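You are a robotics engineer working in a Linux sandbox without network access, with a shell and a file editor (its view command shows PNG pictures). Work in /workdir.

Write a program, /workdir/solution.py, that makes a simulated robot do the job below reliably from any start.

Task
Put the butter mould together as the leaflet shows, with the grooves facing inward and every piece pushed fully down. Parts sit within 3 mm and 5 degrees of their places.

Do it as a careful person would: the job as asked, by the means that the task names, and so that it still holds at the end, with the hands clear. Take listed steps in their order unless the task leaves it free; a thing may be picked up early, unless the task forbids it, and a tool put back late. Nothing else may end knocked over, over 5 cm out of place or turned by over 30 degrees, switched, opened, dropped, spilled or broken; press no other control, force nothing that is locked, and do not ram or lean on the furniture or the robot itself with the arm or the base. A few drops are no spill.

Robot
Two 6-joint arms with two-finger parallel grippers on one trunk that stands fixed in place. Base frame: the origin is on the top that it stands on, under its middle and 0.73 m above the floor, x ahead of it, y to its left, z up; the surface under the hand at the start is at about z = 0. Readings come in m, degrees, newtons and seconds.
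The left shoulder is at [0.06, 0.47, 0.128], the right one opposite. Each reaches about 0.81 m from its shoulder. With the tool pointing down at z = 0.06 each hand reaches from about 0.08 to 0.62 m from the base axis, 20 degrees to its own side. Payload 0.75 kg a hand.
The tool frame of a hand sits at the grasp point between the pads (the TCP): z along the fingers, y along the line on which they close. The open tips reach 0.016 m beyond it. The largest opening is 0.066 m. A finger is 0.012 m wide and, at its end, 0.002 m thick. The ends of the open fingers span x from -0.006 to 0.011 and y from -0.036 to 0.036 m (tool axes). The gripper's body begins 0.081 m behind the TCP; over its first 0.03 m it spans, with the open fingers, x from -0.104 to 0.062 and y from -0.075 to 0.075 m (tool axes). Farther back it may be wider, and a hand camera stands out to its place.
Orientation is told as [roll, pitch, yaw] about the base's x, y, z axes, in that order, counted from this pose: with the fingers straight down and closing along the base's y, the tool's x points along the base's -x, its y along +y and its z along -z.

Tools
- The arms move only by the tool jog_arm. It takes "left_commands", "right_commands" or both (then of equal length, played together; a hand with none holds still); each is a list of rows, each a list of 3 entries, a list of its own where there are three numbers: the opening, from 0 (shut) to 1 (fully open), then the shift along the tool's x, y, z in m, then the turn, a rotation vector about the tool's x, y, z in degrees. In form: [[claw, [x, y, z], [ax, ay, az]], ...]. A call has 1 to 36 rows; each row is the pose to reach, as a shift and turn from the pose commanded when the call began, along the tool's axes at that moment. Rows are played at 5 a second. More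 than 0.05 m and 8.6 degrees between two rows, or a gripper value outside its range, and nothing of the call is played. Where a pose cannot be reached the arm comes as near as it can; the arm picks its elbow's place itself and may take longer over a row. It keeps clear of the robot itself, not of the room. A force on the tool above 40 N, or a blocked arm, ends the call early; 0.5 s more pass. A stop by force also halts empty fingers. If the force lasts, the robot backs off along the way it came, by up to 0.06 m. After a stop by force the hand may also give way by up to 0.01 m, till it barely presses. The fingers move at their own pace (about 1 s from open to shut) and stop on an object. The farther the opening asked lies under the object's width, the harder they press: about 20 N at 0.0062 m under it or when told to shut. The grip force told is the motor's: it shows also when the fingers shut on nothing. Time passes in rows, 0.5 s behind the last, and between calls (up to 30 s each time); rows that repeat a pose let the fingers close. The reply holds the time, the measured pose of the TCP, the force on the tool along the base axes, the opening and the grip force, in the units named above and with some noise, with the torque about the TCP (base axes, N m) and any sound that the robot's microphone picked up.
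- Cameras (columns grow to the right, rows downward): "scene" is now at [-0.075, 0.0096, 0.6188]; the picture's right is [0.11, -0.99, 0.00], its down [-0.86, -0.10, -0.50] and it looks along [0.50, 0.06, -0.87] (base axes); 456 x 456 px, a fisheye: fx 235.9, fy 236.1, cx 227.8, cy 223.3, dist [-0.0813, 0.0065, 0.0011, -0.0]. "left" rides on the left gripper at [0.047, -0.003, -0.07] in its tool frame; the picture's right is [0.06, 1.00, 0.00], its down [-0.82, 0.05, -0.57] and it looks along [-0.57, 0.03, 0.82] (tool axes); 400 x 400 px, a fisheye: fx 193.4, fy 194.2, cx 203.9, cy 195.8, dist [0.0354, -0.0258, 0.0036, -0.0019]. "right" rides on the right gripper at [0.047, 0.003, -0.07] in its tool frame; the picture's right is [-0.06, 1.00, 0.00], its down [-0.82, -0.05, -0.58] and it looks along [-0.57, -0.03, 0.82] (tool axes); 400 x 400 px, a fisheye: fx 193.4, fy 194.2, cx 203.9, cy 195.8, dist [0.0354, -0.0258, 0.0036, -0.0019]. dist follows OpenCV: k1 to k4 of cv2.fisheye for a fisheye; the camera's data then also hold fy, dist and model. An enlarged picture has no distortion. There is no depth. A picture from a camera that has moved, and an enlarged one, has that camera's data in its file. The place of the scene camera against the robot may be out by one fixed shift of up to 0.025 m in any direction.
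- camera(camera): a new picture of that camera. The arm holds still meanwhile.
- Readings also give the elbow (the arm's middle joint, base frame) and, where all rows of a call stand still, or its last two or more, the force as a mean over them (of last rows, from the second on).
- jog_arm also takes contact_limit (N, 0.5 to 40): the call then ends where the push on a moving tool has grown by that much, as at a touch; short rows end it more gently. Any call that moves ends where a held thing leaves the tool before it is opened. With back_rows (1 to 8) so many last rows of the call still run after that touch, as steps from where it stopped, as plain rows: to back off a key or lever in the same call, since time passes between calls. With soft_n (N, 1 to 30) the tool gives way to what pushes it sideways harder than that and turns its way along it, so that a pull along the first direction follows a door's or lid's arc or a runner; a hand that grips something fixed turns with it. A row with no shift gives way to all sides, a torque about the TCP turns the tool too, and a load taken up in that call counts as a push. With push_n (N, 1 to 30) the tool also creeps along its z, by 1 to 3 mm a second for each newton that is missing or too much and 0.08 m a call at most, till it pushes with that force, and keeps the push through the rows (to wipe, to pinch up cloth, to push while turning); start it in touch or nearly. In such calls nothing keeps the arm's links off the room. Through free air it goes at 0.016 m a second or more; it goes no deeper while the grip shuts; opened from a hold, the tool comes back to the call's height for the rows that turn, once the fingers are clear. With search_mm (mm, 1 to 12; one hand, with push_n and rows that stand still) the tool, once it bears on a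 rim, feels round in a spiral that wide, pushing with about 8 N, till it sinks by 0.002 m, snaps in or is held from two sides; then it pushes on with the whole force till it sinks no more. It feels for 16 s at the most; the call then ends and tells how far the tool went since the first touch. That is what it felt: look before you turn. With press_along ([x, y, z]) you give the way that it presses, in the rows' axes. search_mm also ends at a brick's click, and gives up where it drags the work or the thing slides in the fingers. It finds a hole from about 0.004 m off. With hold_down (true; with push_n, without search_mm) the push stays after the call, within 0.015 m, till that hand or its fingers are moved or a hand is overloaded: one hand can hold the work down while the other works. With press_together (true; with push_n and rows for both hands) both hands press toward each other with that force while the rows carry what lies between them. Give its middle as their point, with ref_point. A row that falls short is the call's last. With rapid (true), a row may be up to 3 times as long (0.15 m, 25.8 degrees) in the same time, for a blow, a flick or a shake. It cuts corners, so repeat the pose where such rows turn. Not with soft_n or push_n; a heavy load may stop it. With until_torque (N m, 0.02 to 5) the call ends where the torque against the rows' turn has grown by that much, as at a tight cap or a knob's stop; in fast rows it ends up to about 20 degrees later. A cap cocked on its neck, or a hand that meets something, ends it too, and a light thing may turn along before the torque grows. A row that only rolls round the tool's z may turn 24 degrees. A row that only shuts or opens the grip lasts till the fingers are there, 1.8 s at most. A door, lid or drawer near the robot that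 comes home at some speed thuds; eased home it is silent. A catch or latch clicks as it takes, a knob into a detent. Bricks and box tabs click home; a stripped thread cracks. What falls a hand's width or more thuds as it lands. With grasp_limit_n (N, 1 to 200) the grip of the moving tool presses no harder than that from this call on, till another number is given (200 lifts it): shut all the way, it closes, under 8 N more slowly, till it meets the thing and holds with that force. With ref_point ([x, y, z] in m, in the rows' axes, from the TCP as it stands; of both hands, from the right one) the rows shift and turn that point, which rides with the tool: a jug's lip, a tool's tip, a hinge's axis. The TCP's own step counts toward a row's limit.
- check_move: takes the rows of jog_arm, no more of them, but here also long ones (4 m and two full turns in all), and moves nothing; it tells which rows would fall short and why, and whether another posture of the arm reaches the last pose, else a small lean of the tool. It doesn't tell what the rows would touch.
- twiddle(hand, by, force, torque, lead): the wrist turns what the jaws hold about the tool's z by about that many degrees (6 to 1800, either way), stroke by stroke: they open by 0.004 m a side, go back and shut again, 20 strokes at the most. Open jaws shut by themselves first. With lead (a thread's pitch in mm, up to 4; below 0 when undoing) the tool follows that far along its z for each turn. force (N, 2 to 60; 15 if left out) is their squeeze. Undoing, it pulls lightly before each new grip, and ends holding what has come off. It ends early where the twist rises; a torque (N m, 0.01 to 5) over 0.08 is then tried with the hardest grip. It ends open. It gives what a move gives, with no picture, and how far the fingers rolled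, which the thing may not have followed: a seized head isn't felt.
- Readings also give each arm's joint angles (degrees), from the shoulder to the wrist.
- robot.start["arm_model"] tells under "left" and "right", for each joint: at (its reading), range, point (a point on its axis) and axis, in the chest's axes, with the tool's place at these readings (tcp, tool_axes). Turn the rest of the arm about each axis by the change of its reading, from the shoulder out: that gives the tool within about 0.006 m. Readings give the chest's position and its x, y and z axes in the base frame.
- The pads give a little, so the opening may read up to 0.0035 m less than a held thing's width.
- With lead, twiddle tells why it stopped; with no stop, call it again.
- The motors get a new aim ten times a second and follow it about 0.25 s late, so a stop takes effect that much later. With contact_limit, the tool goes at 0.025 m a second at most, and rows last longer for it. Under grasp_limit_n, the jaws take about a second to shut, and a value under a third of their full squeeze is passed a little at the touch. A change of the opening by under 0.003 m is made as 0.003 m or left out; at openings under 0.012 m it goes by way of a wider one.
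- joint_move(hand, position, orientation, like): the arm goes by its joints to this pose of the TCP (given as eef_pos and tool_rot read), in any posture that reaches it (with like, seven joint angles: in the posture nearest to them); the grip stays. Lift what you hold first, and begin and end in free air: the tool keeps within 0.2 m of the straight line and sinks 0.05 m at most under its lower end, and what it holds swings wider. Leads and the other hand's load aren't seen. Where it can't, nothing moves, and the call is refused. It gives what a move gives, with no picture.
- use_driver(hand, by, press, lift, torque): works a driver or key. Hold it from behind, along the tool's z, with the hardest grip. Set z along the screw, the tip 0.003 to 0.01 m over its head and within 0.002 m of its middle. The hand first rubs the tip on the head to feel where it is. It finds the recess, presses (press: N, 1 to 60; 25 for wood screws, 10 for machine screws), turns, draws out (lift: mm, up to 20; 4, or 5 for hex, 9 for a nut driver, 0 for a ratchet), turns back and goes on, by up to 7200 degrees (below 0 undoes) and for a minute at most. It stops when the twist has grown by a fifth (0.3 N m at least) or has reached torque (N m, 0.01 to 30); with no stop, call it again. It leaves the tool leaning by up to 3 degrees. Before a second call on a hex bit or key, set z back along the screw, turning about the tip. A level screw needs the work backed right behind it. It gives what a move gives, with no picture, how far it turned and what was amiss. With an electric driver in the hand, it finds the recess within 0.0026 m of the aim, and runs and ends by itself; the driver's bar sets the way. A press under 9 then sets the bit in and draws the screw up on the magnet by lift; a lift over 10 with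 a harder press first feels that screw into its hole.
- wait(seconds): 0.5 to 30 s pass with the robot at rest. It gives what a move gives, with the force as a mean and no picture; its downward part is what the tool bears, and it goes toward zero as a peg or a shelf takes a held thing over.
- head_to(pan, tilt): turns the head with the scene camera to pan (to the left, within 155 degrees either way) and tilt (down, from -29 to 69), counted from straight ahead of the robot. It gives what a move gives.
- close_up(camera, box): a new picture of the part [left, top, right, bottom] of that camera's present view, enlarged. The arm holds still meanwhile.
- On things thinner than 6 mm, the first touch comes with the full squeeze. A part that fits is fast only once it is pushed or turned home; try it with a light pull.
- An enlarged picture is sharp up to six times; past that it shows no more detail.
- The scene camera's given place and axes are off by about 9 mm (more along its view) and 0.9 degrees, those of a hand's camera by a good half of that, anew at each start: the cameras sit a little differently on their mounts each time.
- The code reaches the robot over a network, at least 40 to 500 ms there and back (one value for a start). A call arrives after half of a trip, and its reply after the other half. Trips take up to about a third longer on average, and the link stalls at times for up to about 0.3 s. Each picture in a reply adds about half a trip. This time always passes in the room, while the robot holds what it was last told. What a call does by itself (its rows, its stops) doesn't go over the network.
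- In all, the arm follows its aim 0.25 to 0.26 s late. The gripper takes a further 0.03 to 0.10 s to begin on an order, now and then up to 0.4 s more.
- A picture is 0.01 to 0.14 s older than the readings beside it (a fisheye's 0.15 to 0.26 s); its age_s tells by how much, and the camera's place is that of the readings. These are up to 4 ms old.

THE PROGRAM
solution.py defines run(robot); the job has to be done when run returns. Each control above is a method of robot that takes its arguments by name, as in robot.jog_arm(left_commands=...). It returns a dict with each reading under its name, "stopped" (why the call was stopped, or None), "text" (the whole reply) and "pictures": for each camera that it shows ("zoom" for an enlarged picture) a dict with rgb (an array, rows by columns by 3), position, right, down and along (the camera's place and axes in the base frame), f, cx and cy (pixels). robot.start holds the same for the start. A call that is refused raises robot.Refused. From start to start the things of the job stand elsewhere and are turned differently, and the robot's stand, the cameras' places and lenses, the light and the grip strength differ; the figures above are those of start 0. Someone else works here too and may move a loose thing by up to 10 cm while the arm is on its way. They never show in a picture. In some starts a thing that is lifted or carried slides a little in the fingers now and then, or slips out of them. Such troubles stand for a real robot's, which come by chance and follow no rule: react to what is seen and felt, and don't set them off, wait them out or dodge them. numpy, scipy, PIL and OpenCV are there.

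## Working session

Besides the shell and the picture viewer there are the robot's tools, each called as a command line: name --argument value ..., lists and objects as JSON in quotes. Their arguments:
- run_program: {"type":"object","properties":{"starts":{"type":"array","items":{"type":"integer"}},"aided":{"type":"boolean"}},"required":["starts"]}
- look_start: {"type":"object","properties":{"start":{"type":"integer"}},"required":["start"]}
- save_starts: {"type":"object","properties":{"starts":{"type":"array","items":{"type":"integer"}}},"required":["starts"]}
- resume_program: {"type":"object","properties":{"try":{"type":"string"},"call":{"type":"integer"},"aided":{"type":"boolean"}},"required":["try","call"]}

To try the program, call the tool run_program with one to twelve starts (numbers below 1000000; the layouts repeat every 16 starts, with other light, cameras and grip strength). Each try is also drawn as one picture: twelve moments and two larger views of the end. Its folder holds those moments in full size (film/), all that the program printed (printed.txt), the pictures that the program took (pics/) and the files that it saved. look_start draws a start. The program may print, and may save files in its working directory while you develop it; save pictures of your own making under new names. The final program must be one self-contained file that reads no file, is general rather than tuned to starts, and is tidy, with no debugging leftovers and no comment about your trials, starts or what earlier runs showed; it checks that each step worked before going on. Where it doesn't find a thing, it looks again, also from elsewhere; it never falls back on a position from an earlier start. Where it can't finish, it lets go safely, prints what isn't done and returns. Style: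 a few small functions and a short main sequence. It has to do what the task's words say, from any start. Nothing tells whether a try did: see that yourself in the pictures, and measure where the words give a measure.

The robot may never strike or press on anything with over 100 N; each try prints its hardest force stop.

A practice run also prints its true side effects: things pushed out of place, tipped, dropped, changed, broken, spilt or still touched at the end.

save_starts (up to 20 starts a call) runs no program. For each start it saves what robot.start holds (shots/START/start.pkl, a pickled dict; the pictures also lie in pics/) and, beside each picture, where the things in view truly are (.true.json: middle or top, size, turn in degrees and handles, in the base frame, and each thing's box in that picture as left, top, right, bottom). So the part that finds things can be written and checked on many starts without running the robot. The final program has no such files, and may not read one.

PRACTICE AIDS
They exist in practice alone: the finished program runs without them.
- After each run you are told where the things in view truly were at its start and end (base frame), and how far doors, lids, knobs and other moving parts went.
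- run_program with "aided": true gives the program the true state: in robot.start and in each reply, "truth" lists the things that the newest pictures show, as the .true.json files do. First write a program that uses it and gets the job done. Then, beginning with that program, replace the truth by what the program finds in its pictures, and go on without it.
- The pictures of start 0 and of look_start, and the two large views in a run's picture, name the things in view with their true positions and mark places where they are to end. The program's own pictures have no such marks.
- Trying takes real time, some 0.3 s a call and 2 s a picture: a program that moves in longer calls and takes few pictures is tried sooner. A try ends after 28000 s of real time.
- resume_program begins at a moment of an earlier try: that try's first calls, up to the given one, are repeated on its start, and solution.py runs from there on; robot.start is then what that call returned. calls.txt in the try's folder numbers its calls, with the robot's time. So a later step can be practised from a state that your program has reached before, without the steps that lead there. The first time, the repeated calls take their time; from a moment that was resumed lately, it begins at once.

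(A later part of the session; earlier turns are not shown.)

```bash
cd /workdir && cat src/a_geometry.py src/c_arm.py
```

```text
"""Puts the butter mould together: long boards, end boards, yokes, presser.

Every part is a model of blocks whose edges are fitted to the pictures. One hand
carries a part while the other watches it from the side.
"""
import itertools
from collections import namedtuple
from functools import lru_cache
from operator import itemgetter

import cv2
import numpy as np
from scipy.sparse.csgraph import dijkstra
from scipy.spatial.transform import Rotation

MM, DEG = 1e-3, np.pi / 180
inv, norm, first = np.linalg.inv, np.linalg.norm, itemgetter(0)
RANDOM = np.random.default_rng(0)


class Trouble(Exception):
    """A step did not go as planned."""


# ---------------------------------------------------------------- geometry

def shift(x=0.0, y=0.0, z=0.0):
    pose = np.eye(4)
    pose[:3, 3] = x, y, z
    return pose


def turn(axis, angle):
    i, j = {'x': (1, 2), 'y': (2, 0), 'z': (0, 1)}[axis]
    pose = np.eye(4)
    pose[i, i] = pose[j, j] = np.cos(angle)
    pose[j, i], pose[i, j] = np.sin(angle), -np.sin(angle)
    return pose


def apply(pose, points):
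    return points @ pose[:3, :3].T + pose[:3, 3]


def nudged(pose, step):
    """The pose shifted by step[:3] and turned about its own origin by step[3:]."""
    result = shift(*(pose[:3, 3] + step[:3]))
    result[:3, :3] = cv2.Rodrigues(np.array(step[3:], float))[0] @ pose[:3, :3]
    return result


def step_between(a, b):
    return np.r_[b[:3, 3] - a[:3, 3], Rotation.from_matrix(b[:3, :3] @ a[:3, :3].T).as_rotvec()]


def moved_about(pose, point, step):
    """The pose turned about one of its points instead."""
    return nudged(pose @ shift(*point), step) @ shift(*-point)


def tilt_of(pose):
    """The turn that brings the pose's steepest axis upright."""
    axis = max(pose[:3, :3].T, key=lambda a: abs(a[2]))
    return np.r_[0, 0, 0, Rotation.align_vectors([[0, 0, np.sign(axis[2])]], [axis])[0].as_rotvec()]


def spread(mm, degrees, flat=False):
    """Uncertainty of a pose; a flat one keeps its height and stays level."""
    return np.repeat([mm * MM, degrees * DEG], 3) * ([1, 1, 1e-4, 1e-4, 1e-4, 1] if flat else 1)


def block(x, y, z, x_end=None, y_end=None):
    """Corners of a block from its ranges in mm; it may taper to other ranges at the second z."""
    faces = sorted([(z[0], x, y), (z[1], x_end or x, y_end or y)])
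    return MM * np.array([[[(sorted(xs)[i], sorted(ys)[j], h) for h, xs, ys in faces]
                           for j in (0, 1)] for i in (0, 1)])


class Shape:
    """A union of blocks, with points along its edges. Rough blocks only hide and collide."""

    def __init__(self, blocks, rough=(), spacing=3 * MM):
        corners = np.array([*blocks, *rough])
        faces = np.stack([corners.take(side, axis) for axis in (1, 2, 3) for side in (0, 1)], 1)
        normals = np.cross(faces[:, :, 1, 1] - faces[:, :, 0, 0], faces[:, :, 1, 0] - faces[:, :, 0, 1])
        middles = faces.mean((2, 3))
        outward = np.sign(((middles - middles.mean(1, keepdims=True)) * normals).sum(2, keepdims=True))
        normals *= outward / norm(normals, axis=2, keepdims=True)
        self.normals = normals.transpose(1, 0, 2).reshape(-1, 3)
        self.offsets = (normals * middles).sum(2).T.reshape(-1, 1)
        self.corners = corners.reshape(-1, 8, 3)
        self.low, self.high = corners.min((0, 1, 2, 3)), corners.max((0, 1, 2, 3))
        self.middle, self.radius = (self.low + self.high) / 2, norm(self.high - self.low) / 2
        self.points, self.tangents = self._edges(corners[:len(blocks)], normals, spacing)
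        self.outline = self._edges(corners, normals, max(3 * spacing, self.radius / 12))[0]

    def _edges(self, corners, normals, spacing):
        found = [np.empty((0, 6))]
        for b, axis, i, j in itertools.product(range(len(corners)), range(3), (0, 1), (0, 1)):
            start, end = np.moveaxis(corners[b], axis, 0)[:, i, j]
            count = max(2, round(norm(end - start) / spacing))
            points = start + np.outer((np.arange(count) + 0.5) / count, end - start)
            m, n = (normals[b, 2 * other + side] for other, side in zip(np.delete(range(3), axis), (i, j)))
            filled = sum(self.distance(points + 5e-5 * (s * m + t * n)) < 0 for s in (-1, 1) for t in (-1, 1))
            found.append(np.c_[points, np.tile((end - start) / norm(end - start), (count, 1))][filled % 2 == 1])
        return np.hsplit(np.vstack(found), 2)

    def bottom(self, pose):
        return apply(pose, self.corners)[..., 2].min()

    def apart(self, a, b):
        """How far the corners at one pose are from those at another."""
        return abs(apply(a, self.corners) - apply(b, self.corners)).max()

    def resting(self, attitude):
        """The shape in an attitude, over the origin and touching the table."""
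        return shift(*-apply(attitude, self.points.mean(0))[:2], -self.bottom(attitude)) @ attitude

    def distance(self, points):
        return (self.normals @ points.T - self.offsets).reshape(6, -1, len(points)).max(0).min(0)

    def hides(self, eye, points, margin):
        """Which points lie behind the shape, grown by the margin, as seen from the eye."""
        rate = self.normals @ (points - eye).T
        reach = (self.offsets + margin - (self.normals @ eye)[:, None]) / (rate + 1e-12)
        enter = np.where(rate + 1e-12 < 0, reach, -9).reshape(6, -1, len(points)).max(0)
        leave = np.where(rate + 1e-12 > 0, reach, 9).reshape(6, -1, len(points)).min(0)
        return ((enter < leave) & (enter > 0) & (enter < 0.998)).any(0)


class Frame:
    """A pose that hangs on a parent frame (None: the robot's base) and may carry a shape."""

    def __init__(self, name, local=None, parent=None, shape=None, margin=-0.03 * MM):
        self.name, self.parent, self.shape, self.margin = name, parent, shape, margin
        self.local = self.home = np.eye(4) if local is None else local

    @property
    def parent_pose(self):
        return self.parent.pose if self.parent else np.eye(4)

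    @property
    def pose(self):
        return self.parent_pose @ self.local

    @property
    def chain(self):
        return [self] + (self.parent.chain if self.parent else [])

    @property
    def lies_flat(self):
        return abs(self.pose[2, :3]).max() > 1 - 1e-5 and abs(self.shape.bottom(self.pose)) < 1 * MM

    def put(self, pose, parent=None):
        self.parent = parent
        self.local = self.home = inv(self.parent_pose) @ pose


def clearance(movers, obstacles):
    """The least gap between two lists of frames with shapes, up to 5 cm."""
    least = 0.05
    fixed = [(b.shape, inv(b.pose)) for b in obstacles]
    for a in movers:
        pose = a.pose
        for shape, back in fixed:
            relative = back @ pose
            middle = apply(relative, a.shape.middle)
            if norm(middle - middle.clip(shape.low, shape.high)) < a.shape.radius + least:
                least = min(least, shape.distance(apply(relative, a.shape.outline)).min(),
                            a.shape.distance(apply(inv(relative), shape.outline)).min())
    return least


# ---------------------------------------------------------------- the things, in mm from their feet

SIDES = (-1, 1)
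BASE = Shape(
    [block((-130, 130), (-75, 75), (0, 20)), block((-103, 103), (-26.75, 26.75), (20, 28)),
     block((-54, 54), (-26.5, 26.5), (28, 34))]
    + [block((-130, 130), (42.25 * s, 75 * s), (20, 28)) for s in SIDES]
    + [block((103 * s, 130 * s), (-42.25, 42.25), (20, 28)) for s in SIDES])
LONG_BOARD = Shape(
    [block((-54.25, 54.25), (-7, 7), (0, 60))]
    + [block((a * s, b * s), (face, 7), (0, top)) for s in SIDES for a, b, face, top in
       ((54.25, 65.75, -2, 60), (65.75, 71, -7, 60), (71, 91, -7, 52), (91, 102, -7, 60))])
END_BOARD = Shape([block((-31.5, 31.5), (-4.9, 4.9), (0.3, 51.7))], spacing=2 * MM)
YOKE = Shape([block((-42.7, 42.7), (-8.6, 8.6), (26.6, 50.6))]
             + [block((42.7 * s, 54.6 * s), (-8.6, 8.6), (0.3, 50.6)) for s in SIDES], spacing=2 * MM)
PRESSER = Shape(
    [block((-53.5, 53.5), (-26.5, 26.5), (0.5, 12.5)), block((-53.5, 53.5), (-41.5, 41.5), (12.5, 19))],
    rough=[block((-13, 13), (-13, 13), (19, 50))], spacing=2 * MM)
RACK = Shape(
    [block((-115, 115), (-85, 85), (0, 6))]
    + [block((42 * s, 78 * s), y, (6, 16)) for s in SIDES
       for y in ((-85, -67.5), (-52, -8.5), (8.5, 53.5), (65.5, 85))])
LEAFLET = Shape([block((-210, 210), (-96, -93), (0, 120), y_end=(-27, -24))],
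                rough=[block((-210, 210), (-27, -24), (120, 265), y_end=(56.4, 59.4))], spacing=5 * MM)
POLE = Shape([], rough=[block((-50, 50), (-50, 50), (0, 45)), block((-35, 32), (-30, 30), (45, 500), (-140, -80))])
ARM_FOOT = Shape([], rough=[block((-a, a), (-b, b), (0, top)) for a, b, top in (
    (102, 42, 10), (42, 102, 10), (76, 76, 10), (71, 30, 80), (30, 71, 80), (54, 54, 80), (40, 40, 150))]
    + [block((-200, -60), (-55, 55), (0, 70))])
TABLE = Shape([], rough=[block((-100, 800), (-700, 700), (-60, 0))])


# ---------------------------------------------------------------- the arms

UPPER_ARM, FOREARM, WRIST, KINK = np.hypot(0.3, 0.06), 0.3, 0.2, np.arctan2(0.06, 0.3)
LIMITS = DEG * np.array([(-165, 165), (-85, 78), (8, 160), (-165, 165), (-100, 121), (-168, 168)])
FINGERS_DOWN = np.diag([-1.0, 1, -1, 1])
FULL_OPENING = 66 * MM
FINGERTIP = np.array([2.8, 0, 16]) * MM
FINGER = Shape([], rough=[block((-2, 8), (0, 2.3), (16, -45), (-25, 30), (5.5, 29)),
                          block((-25, 30), (5.5, 31), (-45, -78))], spacing=1.5 * MM)
PALM = Shape([], rough=[block((-28, 30), (-80, 80), (-78, -104)), block((30, 62), (-18, 18), (-72, -100)),
                        block((-110, -30), (-27, 27), (-92, -150)), block((-32, 32), (-36, 36), (-104, -200))])
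LINKS = (Shape([], rough=[block((-60, 35), (-35, 35), (150, 335))]),
         Shape([], rough=[block((-35, 35), (-38, 38), (-30, 335))]))


def finger_marks():
    """The finger with the three edges that outline it for its own hand's camera."""
    shape = Shape([], rough=[block((0, 1), (1, 2), (0, 1))])
    lines = MM * np.array([[(-14.5, 3.5, -20), (-1.65, 0, 16)], [(-1.65, 0, 16), (7.2, 0, 16)],
                           [(8.25, 1.9, 16), (15.4, 17.8, -20)]])
    shape.points = np.vstack([np.linspace(a, b, 30)[1:-1] for a, b in lines])
    shape.tangents = np.repeat([(b - a) / norm(b - a) for a, b in lines], 28, 0)
    return shape


def gripper(hand, opening, finger=FINGER):
    return [Frame('palm', None, hand, PALM, 2 * MM)] + [
        Frame('finger', np.diag([1.0, s, 1, 1]) @ shift(y=opening / 2), hand, finger, 1 * MM) for s in SIDES]


def link_poses(shoulder, q):
    upper = shift(*shoulder) @ turn('z', q[0]) @ turn('y', q[1])
    fore = upper @ shift(z=UPPER_ARM) @ turn('y', q[2])
    wrist = fore @ shift(z=FOREARM) @ turn('z', q[3]) @ turn('y', q[4]) @ turn('z', q[5])
    return upper, fore, wrist @ shift(z=WRIST)


def joints_for(shoulder, pose):
    """Joint angles for a tool pose; the elbow straightens where the pose is out of reach."""
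    x, y, z = pose[:3, 3] - WRIST * pose[:3, 2] - shoulder
    waist = np.arctan2(y, x)
    elbow = np.arccos(np.clip((x * x + y * y + z * z - UPPER_ARM ** 2 - FOREARM ** 2)
                              / (2 * UPPER_ARM * FOREARM), -1, 1))
    lean = (np.arctan2(np.hypot(x, y), z)
            - np.arctan2(FOREARM * np.sin(elbow), UPPER_ARM + FOREARM * np.cos(elbow)))
    rest = (turn('z', waist) @ turn('y', lean + elbow)).T @ pose
    side = 1 if abs(np.arctan2(rest[1, 2], rest[0, 2])) < 120 * DEG else -1
    return np.array([waist, lean, elbow, np.arctan2(side * rest[1, 2], side * rest[0, 2]),
                     side * np.arccos(np.clip(rest[2, 2], -1, 1)), np.arctan2(side * rest[2, 1], -side * rest[2, 0])])


def within_reach(q):
    return bool(((q > LIMITS[:, 0]) & (q < LIMITS[:, 1])).all())


def listed(values):
    return [float(v) for v in values]


class Arm:
    """One arm. `hand` is where its tool truly is: the readings, corrected by what its camera saw."""

    FRICTION = DEG * np.array([0.25, 0.4, 0.44, 0.11, 0.11, 0.24])
    BIAS_DOUBT = np.r_[DEG * np.array([0.7, 0.5, 0.5, 2.5, 2.5, 2.5]), MM * np.array([13, 13, 4])]
    GAP_DOUBT = spread(2.5, 0.55)

    def __init__(self, robot, name):
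        self.robot, self.name = robot, name
        self.shoulder = np.add(robot.start['chest position'], robot.start['arm_model'][name]['point'][1])
        self.hand = Frame(name + ' hand')
        self.grip = Frame(name + ' grip', shift(*FINGERTIP), self.hand)
        self.held, self.grasp, self.claw = None, None, 1.0
        self.bias, self.bias_doubt = np.zeros(9), np.diag(self.BIAS_DOUBT ** 2)
        self.gap, self.learnt_at = np.zeros(6), np.full(6, np.inf)
        self.droop = DEG * np.array([0, 0.75, 0.55, 0, 0, 0])
        self.read(robot.start)
        self.aim, self.lag = None, np.zeros(6)
        self.camera = Frame(name, inv(self.hand.pose) @ camera_pose(robot.start['pictures'][name]), self.hand)

    def read(self, reply):
        pose = shift(*reply[self.name + '_eef_pos'])
        pose[:3, :3] = Rotation.from_euler('xyz', reply[self.name + '_tool_rot'], degrees=True).as_matrix()
        self.q = joints_for(self.shoulder, pose @ FINGERS_DOWN)
        self.opening, self.support = reply[self.name + '_opening'], reply[self.name + '_force'][2]
        self.hand.local = self.tool_at(self.q)
        self.reply = reply

    def model(self, q, change=0):
        """The tool's pose by the joints' offsets and the shoulder's shift, as far as they are known."""
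        bias = self.bias + change
        return link_poses(self.shoulder + bias[6:], q + bias[:6])[2]

    def tool_at(self, q):
        return nudged(self.model(q), self.gap)

    def joints(self, pose):
        """The joint readings at which the tool truly has this pose."""
        return joints_for(self.shoulder + self.bias[6:], nudged(pose, -self.gap)) - self.bias[:6]

    def hand_doubt(self):
        """How the hand's pose depends on the bias, and the covariance of that pose."""
        slopes = np.array([step_between(self.model(self.q), self.model(self.q, d)) for d in 1e-5 * np.eye(9)]).T / 1e-5
        return slopes, slopes @ self.bias_doubt @ slopes.T + np.diag(self.GAP_DOUBT ** 2)

    def doubt(self):
        return np.sqrt(np.diag(self.hand_doubt()[1]))

    def learn(self):
        """Takes over the hand's seen pose; in a new posture it also improves the bias."""
        if abs(self.q - self.learnt_at).max() > 15 * DEG:
            slopes, doubt = self.hand_doubt()
            surprise = step_between(self.model(self.q), self.hand.pose)
            gain = self.bias_doubt @ slopes.T @ inv(doubt) / max(1, surprise @ inv(doubt) @ surprise / 16)
            self.bias, self.bias_doubt = self.bias + gain @ surprise, self.bias_doubt - gain @ slopes @ self.bias_doubt
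            self.learnt_at = self.q
        self.gap = step_between(self.model(self.q), self.hand.pose)

    def body(self, q=None, opening=None):
        """Links, palm and fingers, as they are or as they would be at other joint readings."""
        hand = self.hand if q is None else Frame('hand', self.tool_at(q))
        links = link_poses(self.shoulder, (self.q if q is None else q) + self.bias[:6])
        return ([Frame('link', pose, None, shape, 5 * MM) for pose, shape in zip(links, LINKS)]
                + gripper(hand, self.opening if opening is None else opening))

    def load(self, q):
        """The held part as it would be at these joint readings."""
        if not self.held:
            return []
        return [Frame('load', self.tool_at(q) @ inv(self.hand.pose) @ self.held.pose, shape=self.held.shape)]

    def finish(self, reply):
        self.read(reply)
        if 'out of reach' in reply['text']:
            self.aim, self.lag = self.q - self.droop, np.zeros(6)
        if reply['stopped']:
            self.aim = None
            raise Trouble(f'{self.name} arm stopped: {reply["stopped"]}')

    def command(self, aim):
        """Sends the motors to an aim, by the joints."""
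        pose = link_poses(self.shoulder, aim)[2]
        mirror = -1 if self.name == 'left' else 1
        like = np.array([mirror * aim[0], aim[1] - KINK, 0, aim[2] + KINK, mirror * aim[3], aim[4], mirror * aim[5]])
        angles = Rotation.from_matrix((pose @ FINGERS_DOWN)[:3, :3]).as_euler('xyz', degrees=True)
        try:
            reply = self.robot.joint_move(hand=self.name, position=listed(pose[:3, 3]),
                                          orientation=listed(angles), like=listed(like / DEG))
        except self.robot.Refused as refusal:
            raise Trouble(f'{self.name} arm refused to move: {refusal}') from refusal
        self.aim = aim
        self.finish(reply)

    def swing(self, q):
        """Goes by the joints to these readings, allowing for droop and friction."""
        travel = q - self.q
        self.lag = self.FRICTION * np.clip(travel / DEG, -1, 1)
        self.command(q - self.droop + self.lag)
        self.droop = np.where(abs(travel) > 1.5 * DEG, self.q - self.aim + self.lag, self.droop)

    def relax(self):
        """Stops pressing on anything."""
        self.swing(self.q)

    def glide(self, step, speed=0.05, **limits):
        """Moves the tool straight by a shift and turn along the base's axes, taking up the joints' play first."""
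        if self.aim is None:
            self.relax()
        slack = np.r_[self.q[0], (self.aim - self.lag)[1:]]
        start, here = (link_poses(self.shoulder, q)[2] for q in (self.aim, slack))
        count = int(np.clip(np.ceil(max(norm(step[:3]) * 5 / speed, norm(step[3:]) / (4 * DEG))), 1, 30))
        path = np.array([joints_for(self.shoulder, nudged(here, share * step))
                         for share in np.linspace(0, 1, count + 1)])
        self.lag = self.FRICTION * np.sign(path[-1] - path[0]) * (abs(path[-1] - path[0]) > 0.1 * DEG)
        self.aim = path[-1] + self.lag
        steps = [step_between(np.eye(4), inv(start) @ link_poses(self.shoulder, q + self.lag)[2]) for q in path]
        rows = [[float(self.claw), listed(s[:3]), listed(s[3:] / DEG)] for s in steps]
        self.finish(self.robot.jog_arm(**{self.name + '_commands': rows}, **limits))

    def open_to(self, width):
        self.claw = min(1, width / FULL_OPENING)
        self.glide(np.zeros(6))

    def arrive(self, pose, badness):
        """Comes down to a pose, again and again till the joints stop close enough to it."""
        q = self.joints(pose)
        away = self.joints(shift(z=12 * MM) @ pose) - q
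        away = np.where(away < -0.02 * DEG, -1, 1) * np.maximum(abs(away), 2 * self.FRICTION + 0.5 * DEG)
        for attempt in range(7):
            self.lag = -self.FRICTION * np.sign(away)
            aim = q - self.droop + self.lag
            self.command(aim + away)
            self.command(aim)
            print('   arrive', attempt, (step_between(pose, self.hand.pose) / spread(1, 1)).round(2), round(badness(), 2))  #D
            if (self.hand.pose - pose)[2, 3] > (8 if attempt else 16) * MM:
                raise Trouble(f'something is in the way of the {self.name} hand')
            self.droop = self.droop + (self.q - q) / (1.4 + 0.5 * attempt)
            if badness() < 1 + 0.15 * attempt:
                return
```

```bash
cd /workdir && cat src/b_vision.py; ls runs | tail -30; ls runs/039_start23 runs/039_start23/film
```

```text
# ---------------------------------------------------------------- fitting shapes to pictures

class View:
    """An undistorted picture, the frame of its camera, and the pieces of the robot that may hide things in it."""

    def __init__(self, camera, image, focal, centre, robot):
        self.camera, self.focal, self.centre, self.robot = camera, focal, np.array(centre), robot
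        self.image = cv2.GaussianBlur(np.float32(image), (0, 0), 0.7)
        self.size = np.array(image.shape[1::-1])
        changes = norm(np.diff(self.image[::4], axis=1), axis=2)
        self.grain = np.percentile(changes[changes > 0], 40)
        self.chamfer, self.taken = None, np.zeros(image.shape[:2], np.uint8)

    def project(self, points):
        local = apply(inv(self.camera.pose), points)
        depth = np.maximum(local[..., 2], 5 * MM)
        return self.centre + self.focal * local[..., :2] / depth[..., None], depth

    def slopes(self, points):
        """How the pixels of these points move as the points move."""
        pixels, depth = self.project(points)
        axes = self.camera.pose[:3, :3].T
        return (self.focal * axes[:2] - (pixels - self.centre)[:, :, None] * axes[2]) / depth[:, None, None]

    def contrast(self, brightness):
        """The least change per pixel that counts as an edge."""
        return np.maximum(0.025 * (brightness + 40), 2.6 * self.grain)

    def lookup(self, table, pixels, *layer):
        index = np.clip(pixels + 0.5, 0, self.size - 1).astype(int)
        return table[(*layer, index[..., 1], index[..., 0])]

    def forget(self, seen):
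        """Leaves the edges of known things out of later searches."""
        self.chamfer = None
        for _, pixels, directions in (s.now() for s in seen):
            cv2.polylines(self.taken, np.int32(pixels[:, None] + directions[:, None] * [[-2 * MM], [2 * MM]] + 0.5),
                          False, 1, 3)

    def edge_distance(self, pixels, directions):
        """Pixels to the nearest edge that runs about the same way."""
        if self.chamfer is None:
            dx, dy = (cv2.Sobel(self.image, -1, *order) / self.contrast(self.image) for order in ((1, 0), (0, 1)))
            edges = cv2.Canny(np.int16(dx * 10), np.int16(dy * 10), 60, 120, L2gradient=True) > 255 * self.taken
            doubled = np.arctan2(2 * (dx * dy).sum(2), (dx * dx - dy * dy).sum(2))
            blank = (np.uint8(~edges | (np.cos(doubled - k * np.pi / 6) < 0.85)) for k in range(12))
            self.chamfer = np.array([cv2.convertScaleAbs(cv2.distanceTransform(b, cv2.DIST_L2, 3), alpha=24)
                                     for b in blank])
        layer = np.round(np.arctan2(directions[..., 0], -directions[..., 1]) * 12 / np.pi).astype(int) % 12
        return self.lookup(self.chamfer, pixels, layer) / np.float32(24)

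    def edge_offset(self, pixels, normals, reach):
        """Offset along each normal to the likeliest edge within reach, or NaN."""
        steps = np.arange(-reach - 1, reach + 1.1, 0.5)
        line = pixels[:, None] + normals[:, None] * steps[:, None]
        beside = normals[:, None, ::-1] * [1.5, -1.5]
        profile = sum(cv2.remap(self.image, np.float32(line + k * beside), None, cv2.INTER_CUBIC,
                                borderMode=cv2.BORDER_REPLICATE) for k in (-1, 0, 1)) / 3
        slope = norm(profile[:, 2:] - profile[:, :-2], axis=2) / self.contrast(profile.mean((1, 2)))[:, None]
        before, here, after = slope[:, :-2], slope[:, 1:-1], slope[:, 2:]
        merit = np.minimum(here, 4) * np.exp(-1.4 * (steps[2:-2] / reach) ** 2)
        merit *= (here > before) & (here >= after) & (here > 1)
        best = np.arange(len(pixels)), merit.argmax(1)
        fine = (before - after)[best] / np.minimum((before - 2 * here + after)[best], -1e-6) / 4
        return np.where(merit[best] > 0, steps[2:-2][best[1]] + fine, np.nan)


def normals_of(directions):
    return directions[:, ::-1] * [1, -1] / norm(directions, axis=1, keepdims=True)


class Sighting:
    """The edge points of one thing that nothing hides in one view."""

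    def __init__(self, view, thing, solids):
        self.view, self.thing = view, thing
        self.local, self.tangents = thing.shape.points, thing.shape.tangents
        points, pixels, directions = self.now()
        shown = np.flatnonzero((pixels > 4).all(1) & (pixels < view.size - 5).all(1)
                               & (norm(directions, axis=1) > 0.3 * view.focal / view.project(points)[1]))
        for solid in solids + view.robot:
            if len(shown):
                back, margin = inv(solid.pose), -0.03 * MM if solid is thing else solid.margin
                eye = apply(back, view.camera.pose[:3, 3])
                shown = shown[~solid.shape.hides(eye, apply(back, points[shown]), margin)]
        self.local, self.tangents = self.local[shown], self.tangents[shown]

    def now(self):
        """The points in the room, their pixels and their edges' directions in the picture."""
        pose = self.thing.pose
        points = apply(pose, self.local)
        directions = np.einsum('nij,nj->ni', self.view.slopes(points), self.tangents @ pose[:3, :3].T)
        return points, self.view.project(points)[0], directions

    def motion(self, frame, points):
        """How the pixels move as the frame is nudged."""
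        sign = (frame in self.thing.chain) - (frame in self.view.camera.chain)
        if not sign:
            return np.zeros((len(points), 2, 6))
        axes = frame.parent_pose[:3, :3]
        slopes = sign * self.view.slopes(points) @ axes
        return np.concatenate([slopes, np.cross(((points - frame.pose[:3, 3]) @ axes)[:, None], slopes)], 2)

    def errors(self, reach):
        """Points, normals, pixel offsets to the picture's edges, and the offsets' expected size."""
        points, pixels, directions = self.now()
        normals = normals_of(directions)
        noise = np.hypot(0.4, 0.2 * MM * self.view.focal / self.view.project(points)[1])
        return points, normals, self.view.edge_offset(pixels, normals, reach), noise


def sightings(views, things, solids):
    every = (Sighting(view, thing, solids) for view in views for thing in things)
    return [seen for seen in every if len(seen.local) > 3]


def hits(seen):
    """Which of the visible edge points lie on edges in the pictures."""
    return np.concatenate([[]] + [abs(offset) < 2 * noise for _, _, offset, noise in (s.errors(3) for s in seen)])


def support(seen):
    return hits(seen).mean() if seen else 0.0


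def belied(seen):
    """Whether enough of the things is visible to tell that they are not there."""
    shown = hits(seen)
    return shown.sum() < 0.45 * len(shown) - 8


def evidence(seen):
    """By how many the hits outnumber the misses, apart from edges that known things have taken."""
    fresh = np.concatenate([[]] + [s.view.lookup(s.view.taken, s.now()[1]) == 0 for s in seen])
    return ((2 * hits(seen) - 1) * fresh).sum()


class Fit:
    """Frames {frame: sigma} that are moved about their present poses till edges match the pictures."""

    def __init__(self, free):
        self.frames, self.sigma = list(free), np.concatenate(list(free.values()))
        self.expected, self.doubt, self.seen = self.poses(), np.eye(len(self.sigma)), []

    def poses(self):
        return [frame.local for frame in self.frames]

    def restore(self, poses):
        for frame, pose in zip(self.frames, poses):
            frame.local = pose

    def moved(self):
        return np.concatenate([step_between(*pair) for pair in zip(self.expected, self.poses())]) / self.sigma

    def move(self, change):
        for frame, step in zip(self.frames, (change * self.sigma).reshape(-1, 6)):
            frame.local = nudged(frame.local, step)

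    def motion(self, seen, points):
        return np.concatenate([seen.motion(frame, points) for frame in self.frames], 2) * self.sigma

    def search(self, seen, width):
        """Tries many poses within the doubt that is left, and takes the one whose edges match best."""
        basis = width * np.linalg.cholesky(self.doubt)
        points, pixels, directions = zip(*(s.now() for s in seen))
        motion = np.concatenate([self.motion(*pair) for pair in zip(seen, points)]) @ basis
        pixels, directions = np.vstack(pixels), np.vstack(directions)
        across = np.einsum('ni,nij->nj', normals_of(directions), motion)
        power, axes = (a[..., :-8:-1] for a in np.linalg.eigh(across.T @ across / len(across)))
        leverage = np.cumsum(((across @ axes) ** 2 / (abs(power) + 0.5)).sum(1) + 1)
        chosen = np.searchsorted(leverage, np.linspace(0, leverage[-1], 250, endpoint=False))
        cuts = np.searchsorted(chosen, np.cumsum([len(p) for p in points])[:-1])
        pixels, directions, motion = pixels[chosen], directions[chosen], np.float32(motion[chosen] @ axes)
        power = ((across[chosen] @ axes) ** 2).mean(0)
        count = int(np.clip(150 * np.prod(np.sqrt(1 + power / 16)), 300, 6000))
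        guesses = np.r_[np.zeros((1, len(power))), RANDOM.normal(size=(count, len(power)))]
        for blur in (8, 5, 3, 2):
            places = np.split(pixels + np.tensordot(np.float32(guesses), motion, (1, 2)), cuts, 1)
            misses = np.hstack([s.view.edge_distance(*pair)
                                for s, *pair in zip(seen, places, np.split(directions, cuts))])
            cost = np.minimum(misses, blur).mean(1) / blur + 0.003 * (guesses ** 2).sum(1)
            best = guesses[np.argsort(cost)[:max(4, count * blur // 800)]]
            scatter = RANDOM.normal(size=(30 * len(best), len(power))) / np.sqrt(3 + power / (0.3 * blur) ** 2)
            guesses = np.r_[best, np.repeat(best, 30, 0) + scatter]
        self.move(basis @ axes @ best[0])

    def refine(self, seen, reaches=(4, 3, 2, 2)):
        """Robust least squares on the offsets to the nearest edges."""
        for reach in reaches:
            rows, wanted = [np.empty((0, len(self.sigma)))], [[]]
            for s in seen:
                points, normals, offset, noise = s.errors(reach)
                good = np.isfinite(offset)
                rows.append((np.einsum('ni,nij->nj', normals, self.motion(s, points)) / noise[:, None])[good])
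                wanted.append((offset / noise)[good])
            rows, wanted, moved = np.vstack(rows), np.concatenate(wanted), self.moved()
            change = np.zeros(len(self.sigma))
            for _ in range(5):
                weighted = rows.T * 0.2 / (1 + ((wanted - rows @ change) / (0.5 * reach)) ** 2)
                self.doubt = inv(weighted @ rows + np.eye(len(self.sigma)))
                change = self.doubt @ (weighted @ wanted - moved)
            self.move(change)

    def solve(self, views, things, solids, widths=(1,)):
        """Takes in more of what is seen, once for each width of search, and keeps the best outcome."""
        start, outcomes = (self.poses(), self.doubt), []
        for width in widths:
            self.restore(start[0])
            self.doubt, shown = start[1], sightings(views, things, solids)
            for scale in (1.3 * width, 0.6):
                if shown:
                    self.search(shown, scale)
                    shown = sightings(views, things, solids)
            seen = self.seen + shown
            self.refine(seen)
            outcomes.append((evidence(seen) - (self.moved() ** 2).sum(), self.poses(), self.doubt, seen))
        _, poses, self.doubt, self.seen = max(outcomes, key=lambda outcome: outcome[0])
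        self.restore(poses)
        return self.seen


# ---------------------------------------------------------------- finding things on the table

def mosaic(pictures, focal=620.0):
    """Joins enlarged pictures of one camera, evening out their exposure. Gives (image, focal length, centre)."""
    scales = [focal / p['f'] for p in pictures]
    starts = np.array([[-p['cx'] * k, -p['cy'] * k] for p, k in zip(pictures, scales)])
    ends = starts + [[(len(p['rgb']) - 1) * k] for p, k in zip(pictures, scales)]
    origin = starts.min(0)
    size = tuple(int(n) for n in ends.max(0) - origin)
    canvas = np.full((size[1], size[0], 3), np.nan, np.float32)
    for picture, k, start in zip(pictures, scales, starts - origin):
        tile = cv2.warpAffine(np.float32(picture['rgb']), np.c_[k * np.eye(2), start], size,
                              borderValue=[np.nan] * 3)
        gains = (canvas / (tile + 1e-3))[np.isfinite(canvas + tile).all(2)]
        canvas = np.where(np.isnan(canvas), tile * (np.median(gains, 0) if len(gains) else 1), canvas)
    return np.where(np.isnan(canvas), np.nanmedian(canvas, (0, 1)), canvas), focal, -origin


def table_spots(view, step):
    """A grid over as much of the table as the view shows."""
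    spots = np.array([(x, y, 0) for x in np.arange(-0.04, 0.7, step) for y in np.arange(-0.56, 0.561, step)])
    pixels = view.project(spots)[0]
    return spots[((pixels > 0) & (pixels < view.size)).all(1)]


def colour_masks(view):
    """Where the view shows wood and where paper, judged against the grey of the table."""
    table = table_spots(view, 20 * MM)
    tone = np.log(cv2.GaussianBlur(view.image, (0, 0), 1) + 8)
    samples = view.lookup(tone, view.project(table)[0])
    cool = samples[:, 0] - samples[:, 2]
    tone -= np.median(samples[cool < np.percentile(cool, 25) + 0.15], 0)
    warmth = tone[..., 0] - tone[..., 2]
    labels = cv2.connectedComponents(cv2.dilate(np.uint8(warmth > 0.2), np.ones((7, 7))))[1]
    on_table = np.bincount(labels.ravel(), silhouette(view, table).ravel()) / np.bincount(labels.ravel())
    return (warmth > 0.2) & (on_table[labels] > 0.6), (tone[..., 2] > 0.45) & (warmth < 0.3)


def changes(view, earlier):
    """Where a view differs from an earlier one of the same camera, and just round that."""
    old = cv2.warpAffine(earlier.image, np.c_[np.eye(2), view.centre - earlier.centre], tuple(view.size))
    ratio = cv2.GaussianBlur(np.log((view.image + 10) / (old + 10)), (0, 0), 1.2)
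    return cv2.dilate(np.uint8(norm(ratio - np.median(ratio, (0, 1)), axis=2) > 0.15), np.ones((15, 15))) > 0


def silhouette(view, points, canvas=None):
    canvas = np.zeros(view.size[::-1], np.uint8) if canvas is None else canvas
    return cv2.fillConvexPoly(canvas, cv2.convexHull(np.int32(view.project(points)[0].clip(-9999, 9999))), 1)


def candidates(view, group, mask, spots, count):
    """Poses, best first, that lay the top edges of a group of things within the mask and on edges."""
    points = np.vstack([apply(t.pose, t.shape.points) for t in group])
    tangents = np.vstack([t.shape.tangents @ t.pose[:3, :3].T for t in group])
    on_top = ~np.any([t.shape.hides(apply(inv(t.pose), np.array([0, 0, 1.0])), apply(inv(t.pose), points), t.margin)
                      for t in group], 0)
    points, tangents, mask = points[on_top], tangents[on_top], cv2.dilate(np.uint8(mask), np.ones((7, 7)))
    spots = spots[view.lookup(mask, view.project(spots + points.mean(0) * [0, 0, 1])[0]) > 0]
    few, some = (np.linspace(0, len(points) - 1, n).astype(int) for n in (16, 120))
    found = []
    for yaw in np.arange(0, 360, 5) * DEG:
        turned, along = (apply(turn('z', yaw), a) for a in (points, tangents))
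        near = spots[view.lookup(mask, view.project(spots[:, None] + turned[few])[0]).mean(1) > 0.8]
        pixels = view.project(near[:, None] + turned[some])[0]
        directions = view.project(near[:, None] + turned[some] + along[some] * MM)[0] - pixels
        cost = np.minimum(view.edge_distance(pixels, directions), 6).mean(1) - 6 * view.lookup(mask, pixels).mean(1)
        found += [(cost[i], yaw, near[i]) for i in np.argsort(cost)[:count]]
    kept = []
    for _, yaw, spot in sorted(found, key=lambda f: f[0]):
        if len(kept) < count and all(norm(spot - s) > 12 * MM or np.cos(yaw - y) < 0.97 for y, s in kept):
            kept.append((yaw, spot))
    return [shift(*spot) @ turn('z', yaw) @ group[0].pose for yaw, spot in kept]
035_start60
035_start61
035_start62
035_start63
035_start64
035_start65
035_start66
035_start67
035_start68
035_start69
036_start66
037_start70
037_start71
037_start72
037_start73
037_start74
037_start75
037_start76
037_start77
037_start78
037_start82
038_start74
039_start16
039_start17
039_start18
039_start19
039_start20
039_start21
039_start22
039_start23
runs/039_start23:
calls.txt
debug.txt
film
film.png
hunt_1004.jpg
hunt_1011.jpg
hunt_1018.jpg
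hunt_1032.jpg
hunt_1056.jpg
hunt_1063.jpg
hunt_1070.jpg
hunt_1084.jpg
hunt_1091.jpg
hunt_1098.jpg
hunt_1132.jpg
hunt_1139.jpg
hunt_1146.jpg
hunt_1153.jpg
hunt_1167.jpg
hunt_1174.jpg
hunt_1181.jpg
hunt_1195.jpg
hunt_1202.jpg
hunt_1209.jpg
hunt_1223.jpg
hunt_1230.jpg
hunt_1237.jpg
hunt_1251.jpg
hunt_1258.jpg
hunt_1265.jpg
hunt_1279.jpg
hunt_1338.jpg
hunt_1345.jpg
hunt_1352.jpg
hunt_1383.jpg
hunt_1390.jpg
hunt_1398.jpg
hunt_1427.jpg
hunt_1436.jpg
hunt_1445.jpg
hunt_1453.jpg
hunt_1462.jpg
hunt_1471.jpg
hunt_1477.jpg
hunt_1483.jpg
hunt_1496.jpg
hunt_1502.jpg
hunt_1510.jpg
hunt_1519.jpg
hunt_1527.jpg
hunt_1535.jpg
hunt_1543.jpg
hunt_1550.jpg
hunt_1557.jpg
hunt_1580.jpg
hunt_1587.jpg
hunt_1594.jpg
hunt_1602.jpg
hunt_1610.jpg
hunt_1619.jpg
hunt_1628.jpg
hunt_1634.jpg
hunt_1640.jpg
hunt_1654.jpg
hunt_1661.jpg
hunt_1669.jpg
hunt_1678.jpg
hunt_1686.jpg
hunt_1694.jpg
hunt_1702.jpg
hunt_1708.jpg
hunt_1714.jpg
hunt_1742.jpg
hunt_1748.jpg
hunt_1755.jpg
hunt_1764.jpg
hunt_1772.jpg
hunt_1780.jpg
hunt_1788.jpg
hunt_1795.jpg
hunt_1802.jpg
hunt_1816.jpg
hunt_1823.jpg
hunt_1830.jpg
hunt_1838.jpg
hunt_1846.jpg
hunt_1854.jpg
hunt_1862.jpg
hunt_1869.jpg
hunt_1876.jpg
hunt_1890.jpg
hunt_1897.jpg
hunt_1905.jpg
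hunt_1914.jpg
hunt_1922.jpg
hunt_1930.jpg
hunt_1938.jpg
hunt_1944.jpg
hunt_1950.jpg
hunt_241.jpg
hunt_248.jpg
hunt_261.jpg
hunt_268.jpg
hunt_282.jpg
hunt_290.jpg
hunt_304.jpg
hunt_311.jpg
hunt_318.jpg
hunt_331.jpg
hunt_339.jpg
hunt_379.jpg
hunt_388.jpg
hunt_422.jpg
hunt_445.jpg
hunt_452.jpg
hunt_458.jpg
hunt_470.jpg
hunt_476.jpg
hunt_483.jpg
hunt_496.jpg
hunt_502.jpg
hunt_509.jpg
hunt_523.jpg
hunt_531.jpg
hunt_544.jpg
hunt_550.jpg
hunt_556.jpg
hunt_587.jpg
hunt_595.jpg
hunt_602.jpg
hunt_609.jpg
hunt_623.jpg
hunt_630.jpg
hunt_637.jpg
hunt_651.jpg
hunt_658.jpg
hunt_664.jpg
hunt_677.jpg
hunt_684.jpg
hunt_691.jpg
hunt_704.jpg
hunt_710.jpg
hunt_717.jpg
hunt_731.jpg
hunt_738.jpg
hunt_768.jpg
hunt_775.jpg
hunt_782.jpg
hunt_789.jpg
hunt_803.jpg
hunt_810.jpg
hunt_817.jpg
hunt_831.jpg
hunt_838.jpg
hunt_845.jpg
hunt_858.jpg
hunt_864.jpg
hunt_871.jpg
hunt_885.jpg
hunt_909.jpg
hunt_916.jpg
hunt_948.jpg
hunt_982.jpg
log.pkl
look_018.jpg
look_028.jpg
look_042.jpg
look_047.jpg
look_066.jpg
look_076.jpg
look_089.jpg
look_096.jpg
look_1038.jpg
look_1104.jpg
look_1109.jpg
look_119.jpg
look_124.jpg
look_1285.jpg
look_1290.jpg
look_1306.jpg
look_1312.jpg
look_137.jpg
look_1407.jpg
look_149.jpg
look_1563.jpg
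look_165.jpg
look_171.jpg
look_1722.jpg
look_181.jpg
look_188.jpg
look_209.jpg
look_214.jpg
look_345.jpg
look_350.jpg
look_394.jpg
look_399.jpg
look_428.jpg
look_560.jpg
look_565.jpg
look_742.jpg
look_747.jpg
look_891.jpg
look_921.jpg
look_926.jpg
look_953.jpg
look_958.jpg
look_987.jpg
pics
printed.txt
snaps.pkl
solution.py
survey_006.jpg
survey_034.jpg
survey_1021.jpg
survey_1045.jpg
survey_1073.jpg
survey_109.jpg
survey_1121.jpg
survey_1156.jpg
survey_1184.jpg
survey_1212.jpg
survey_1240.jpg
survey_1268.jpg
survey_1327.jpg
survey_1372.jpg
survey_1416.jpg
survey_1486.jpg
survey_1569.jpg
survey_1643.jpg
survey_1731.jpg
survey_1805.jpg
survey_1879.jpg
survey_199.jpg
survey_231.jpg
survey_251.jpg
survey_271.jpg
survey_293.jpg
survey_320.jpg
survey_366.jpg
survey_410.jpg
survey_434.jpg
survey_460.jpg
survey_486.jpg
survey_512.jpg
survey_534.jpg
survey_575.jpg
survey_612.jpg
survey_640.jpg
survey_666.jpg
survey_694.jpg
survey_720.jpg
survey_757.jpg
survey_792.jpg
survey_820.jpg
survey_848.jpg
survey_874.jpg
survey_898.jpg
survey_937.jpg
survey_971.jpg
survey_994.jpg

runs/039_start23/film:
00_0s.png
01_87s.png
02_180s.png
03_570s.png
04_1156s.png
05_1800s.png
06_2535s.png
07_3511s.png
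08_4369s.png
09_5371s.png
10_6277s.png
11_7426s.png
```

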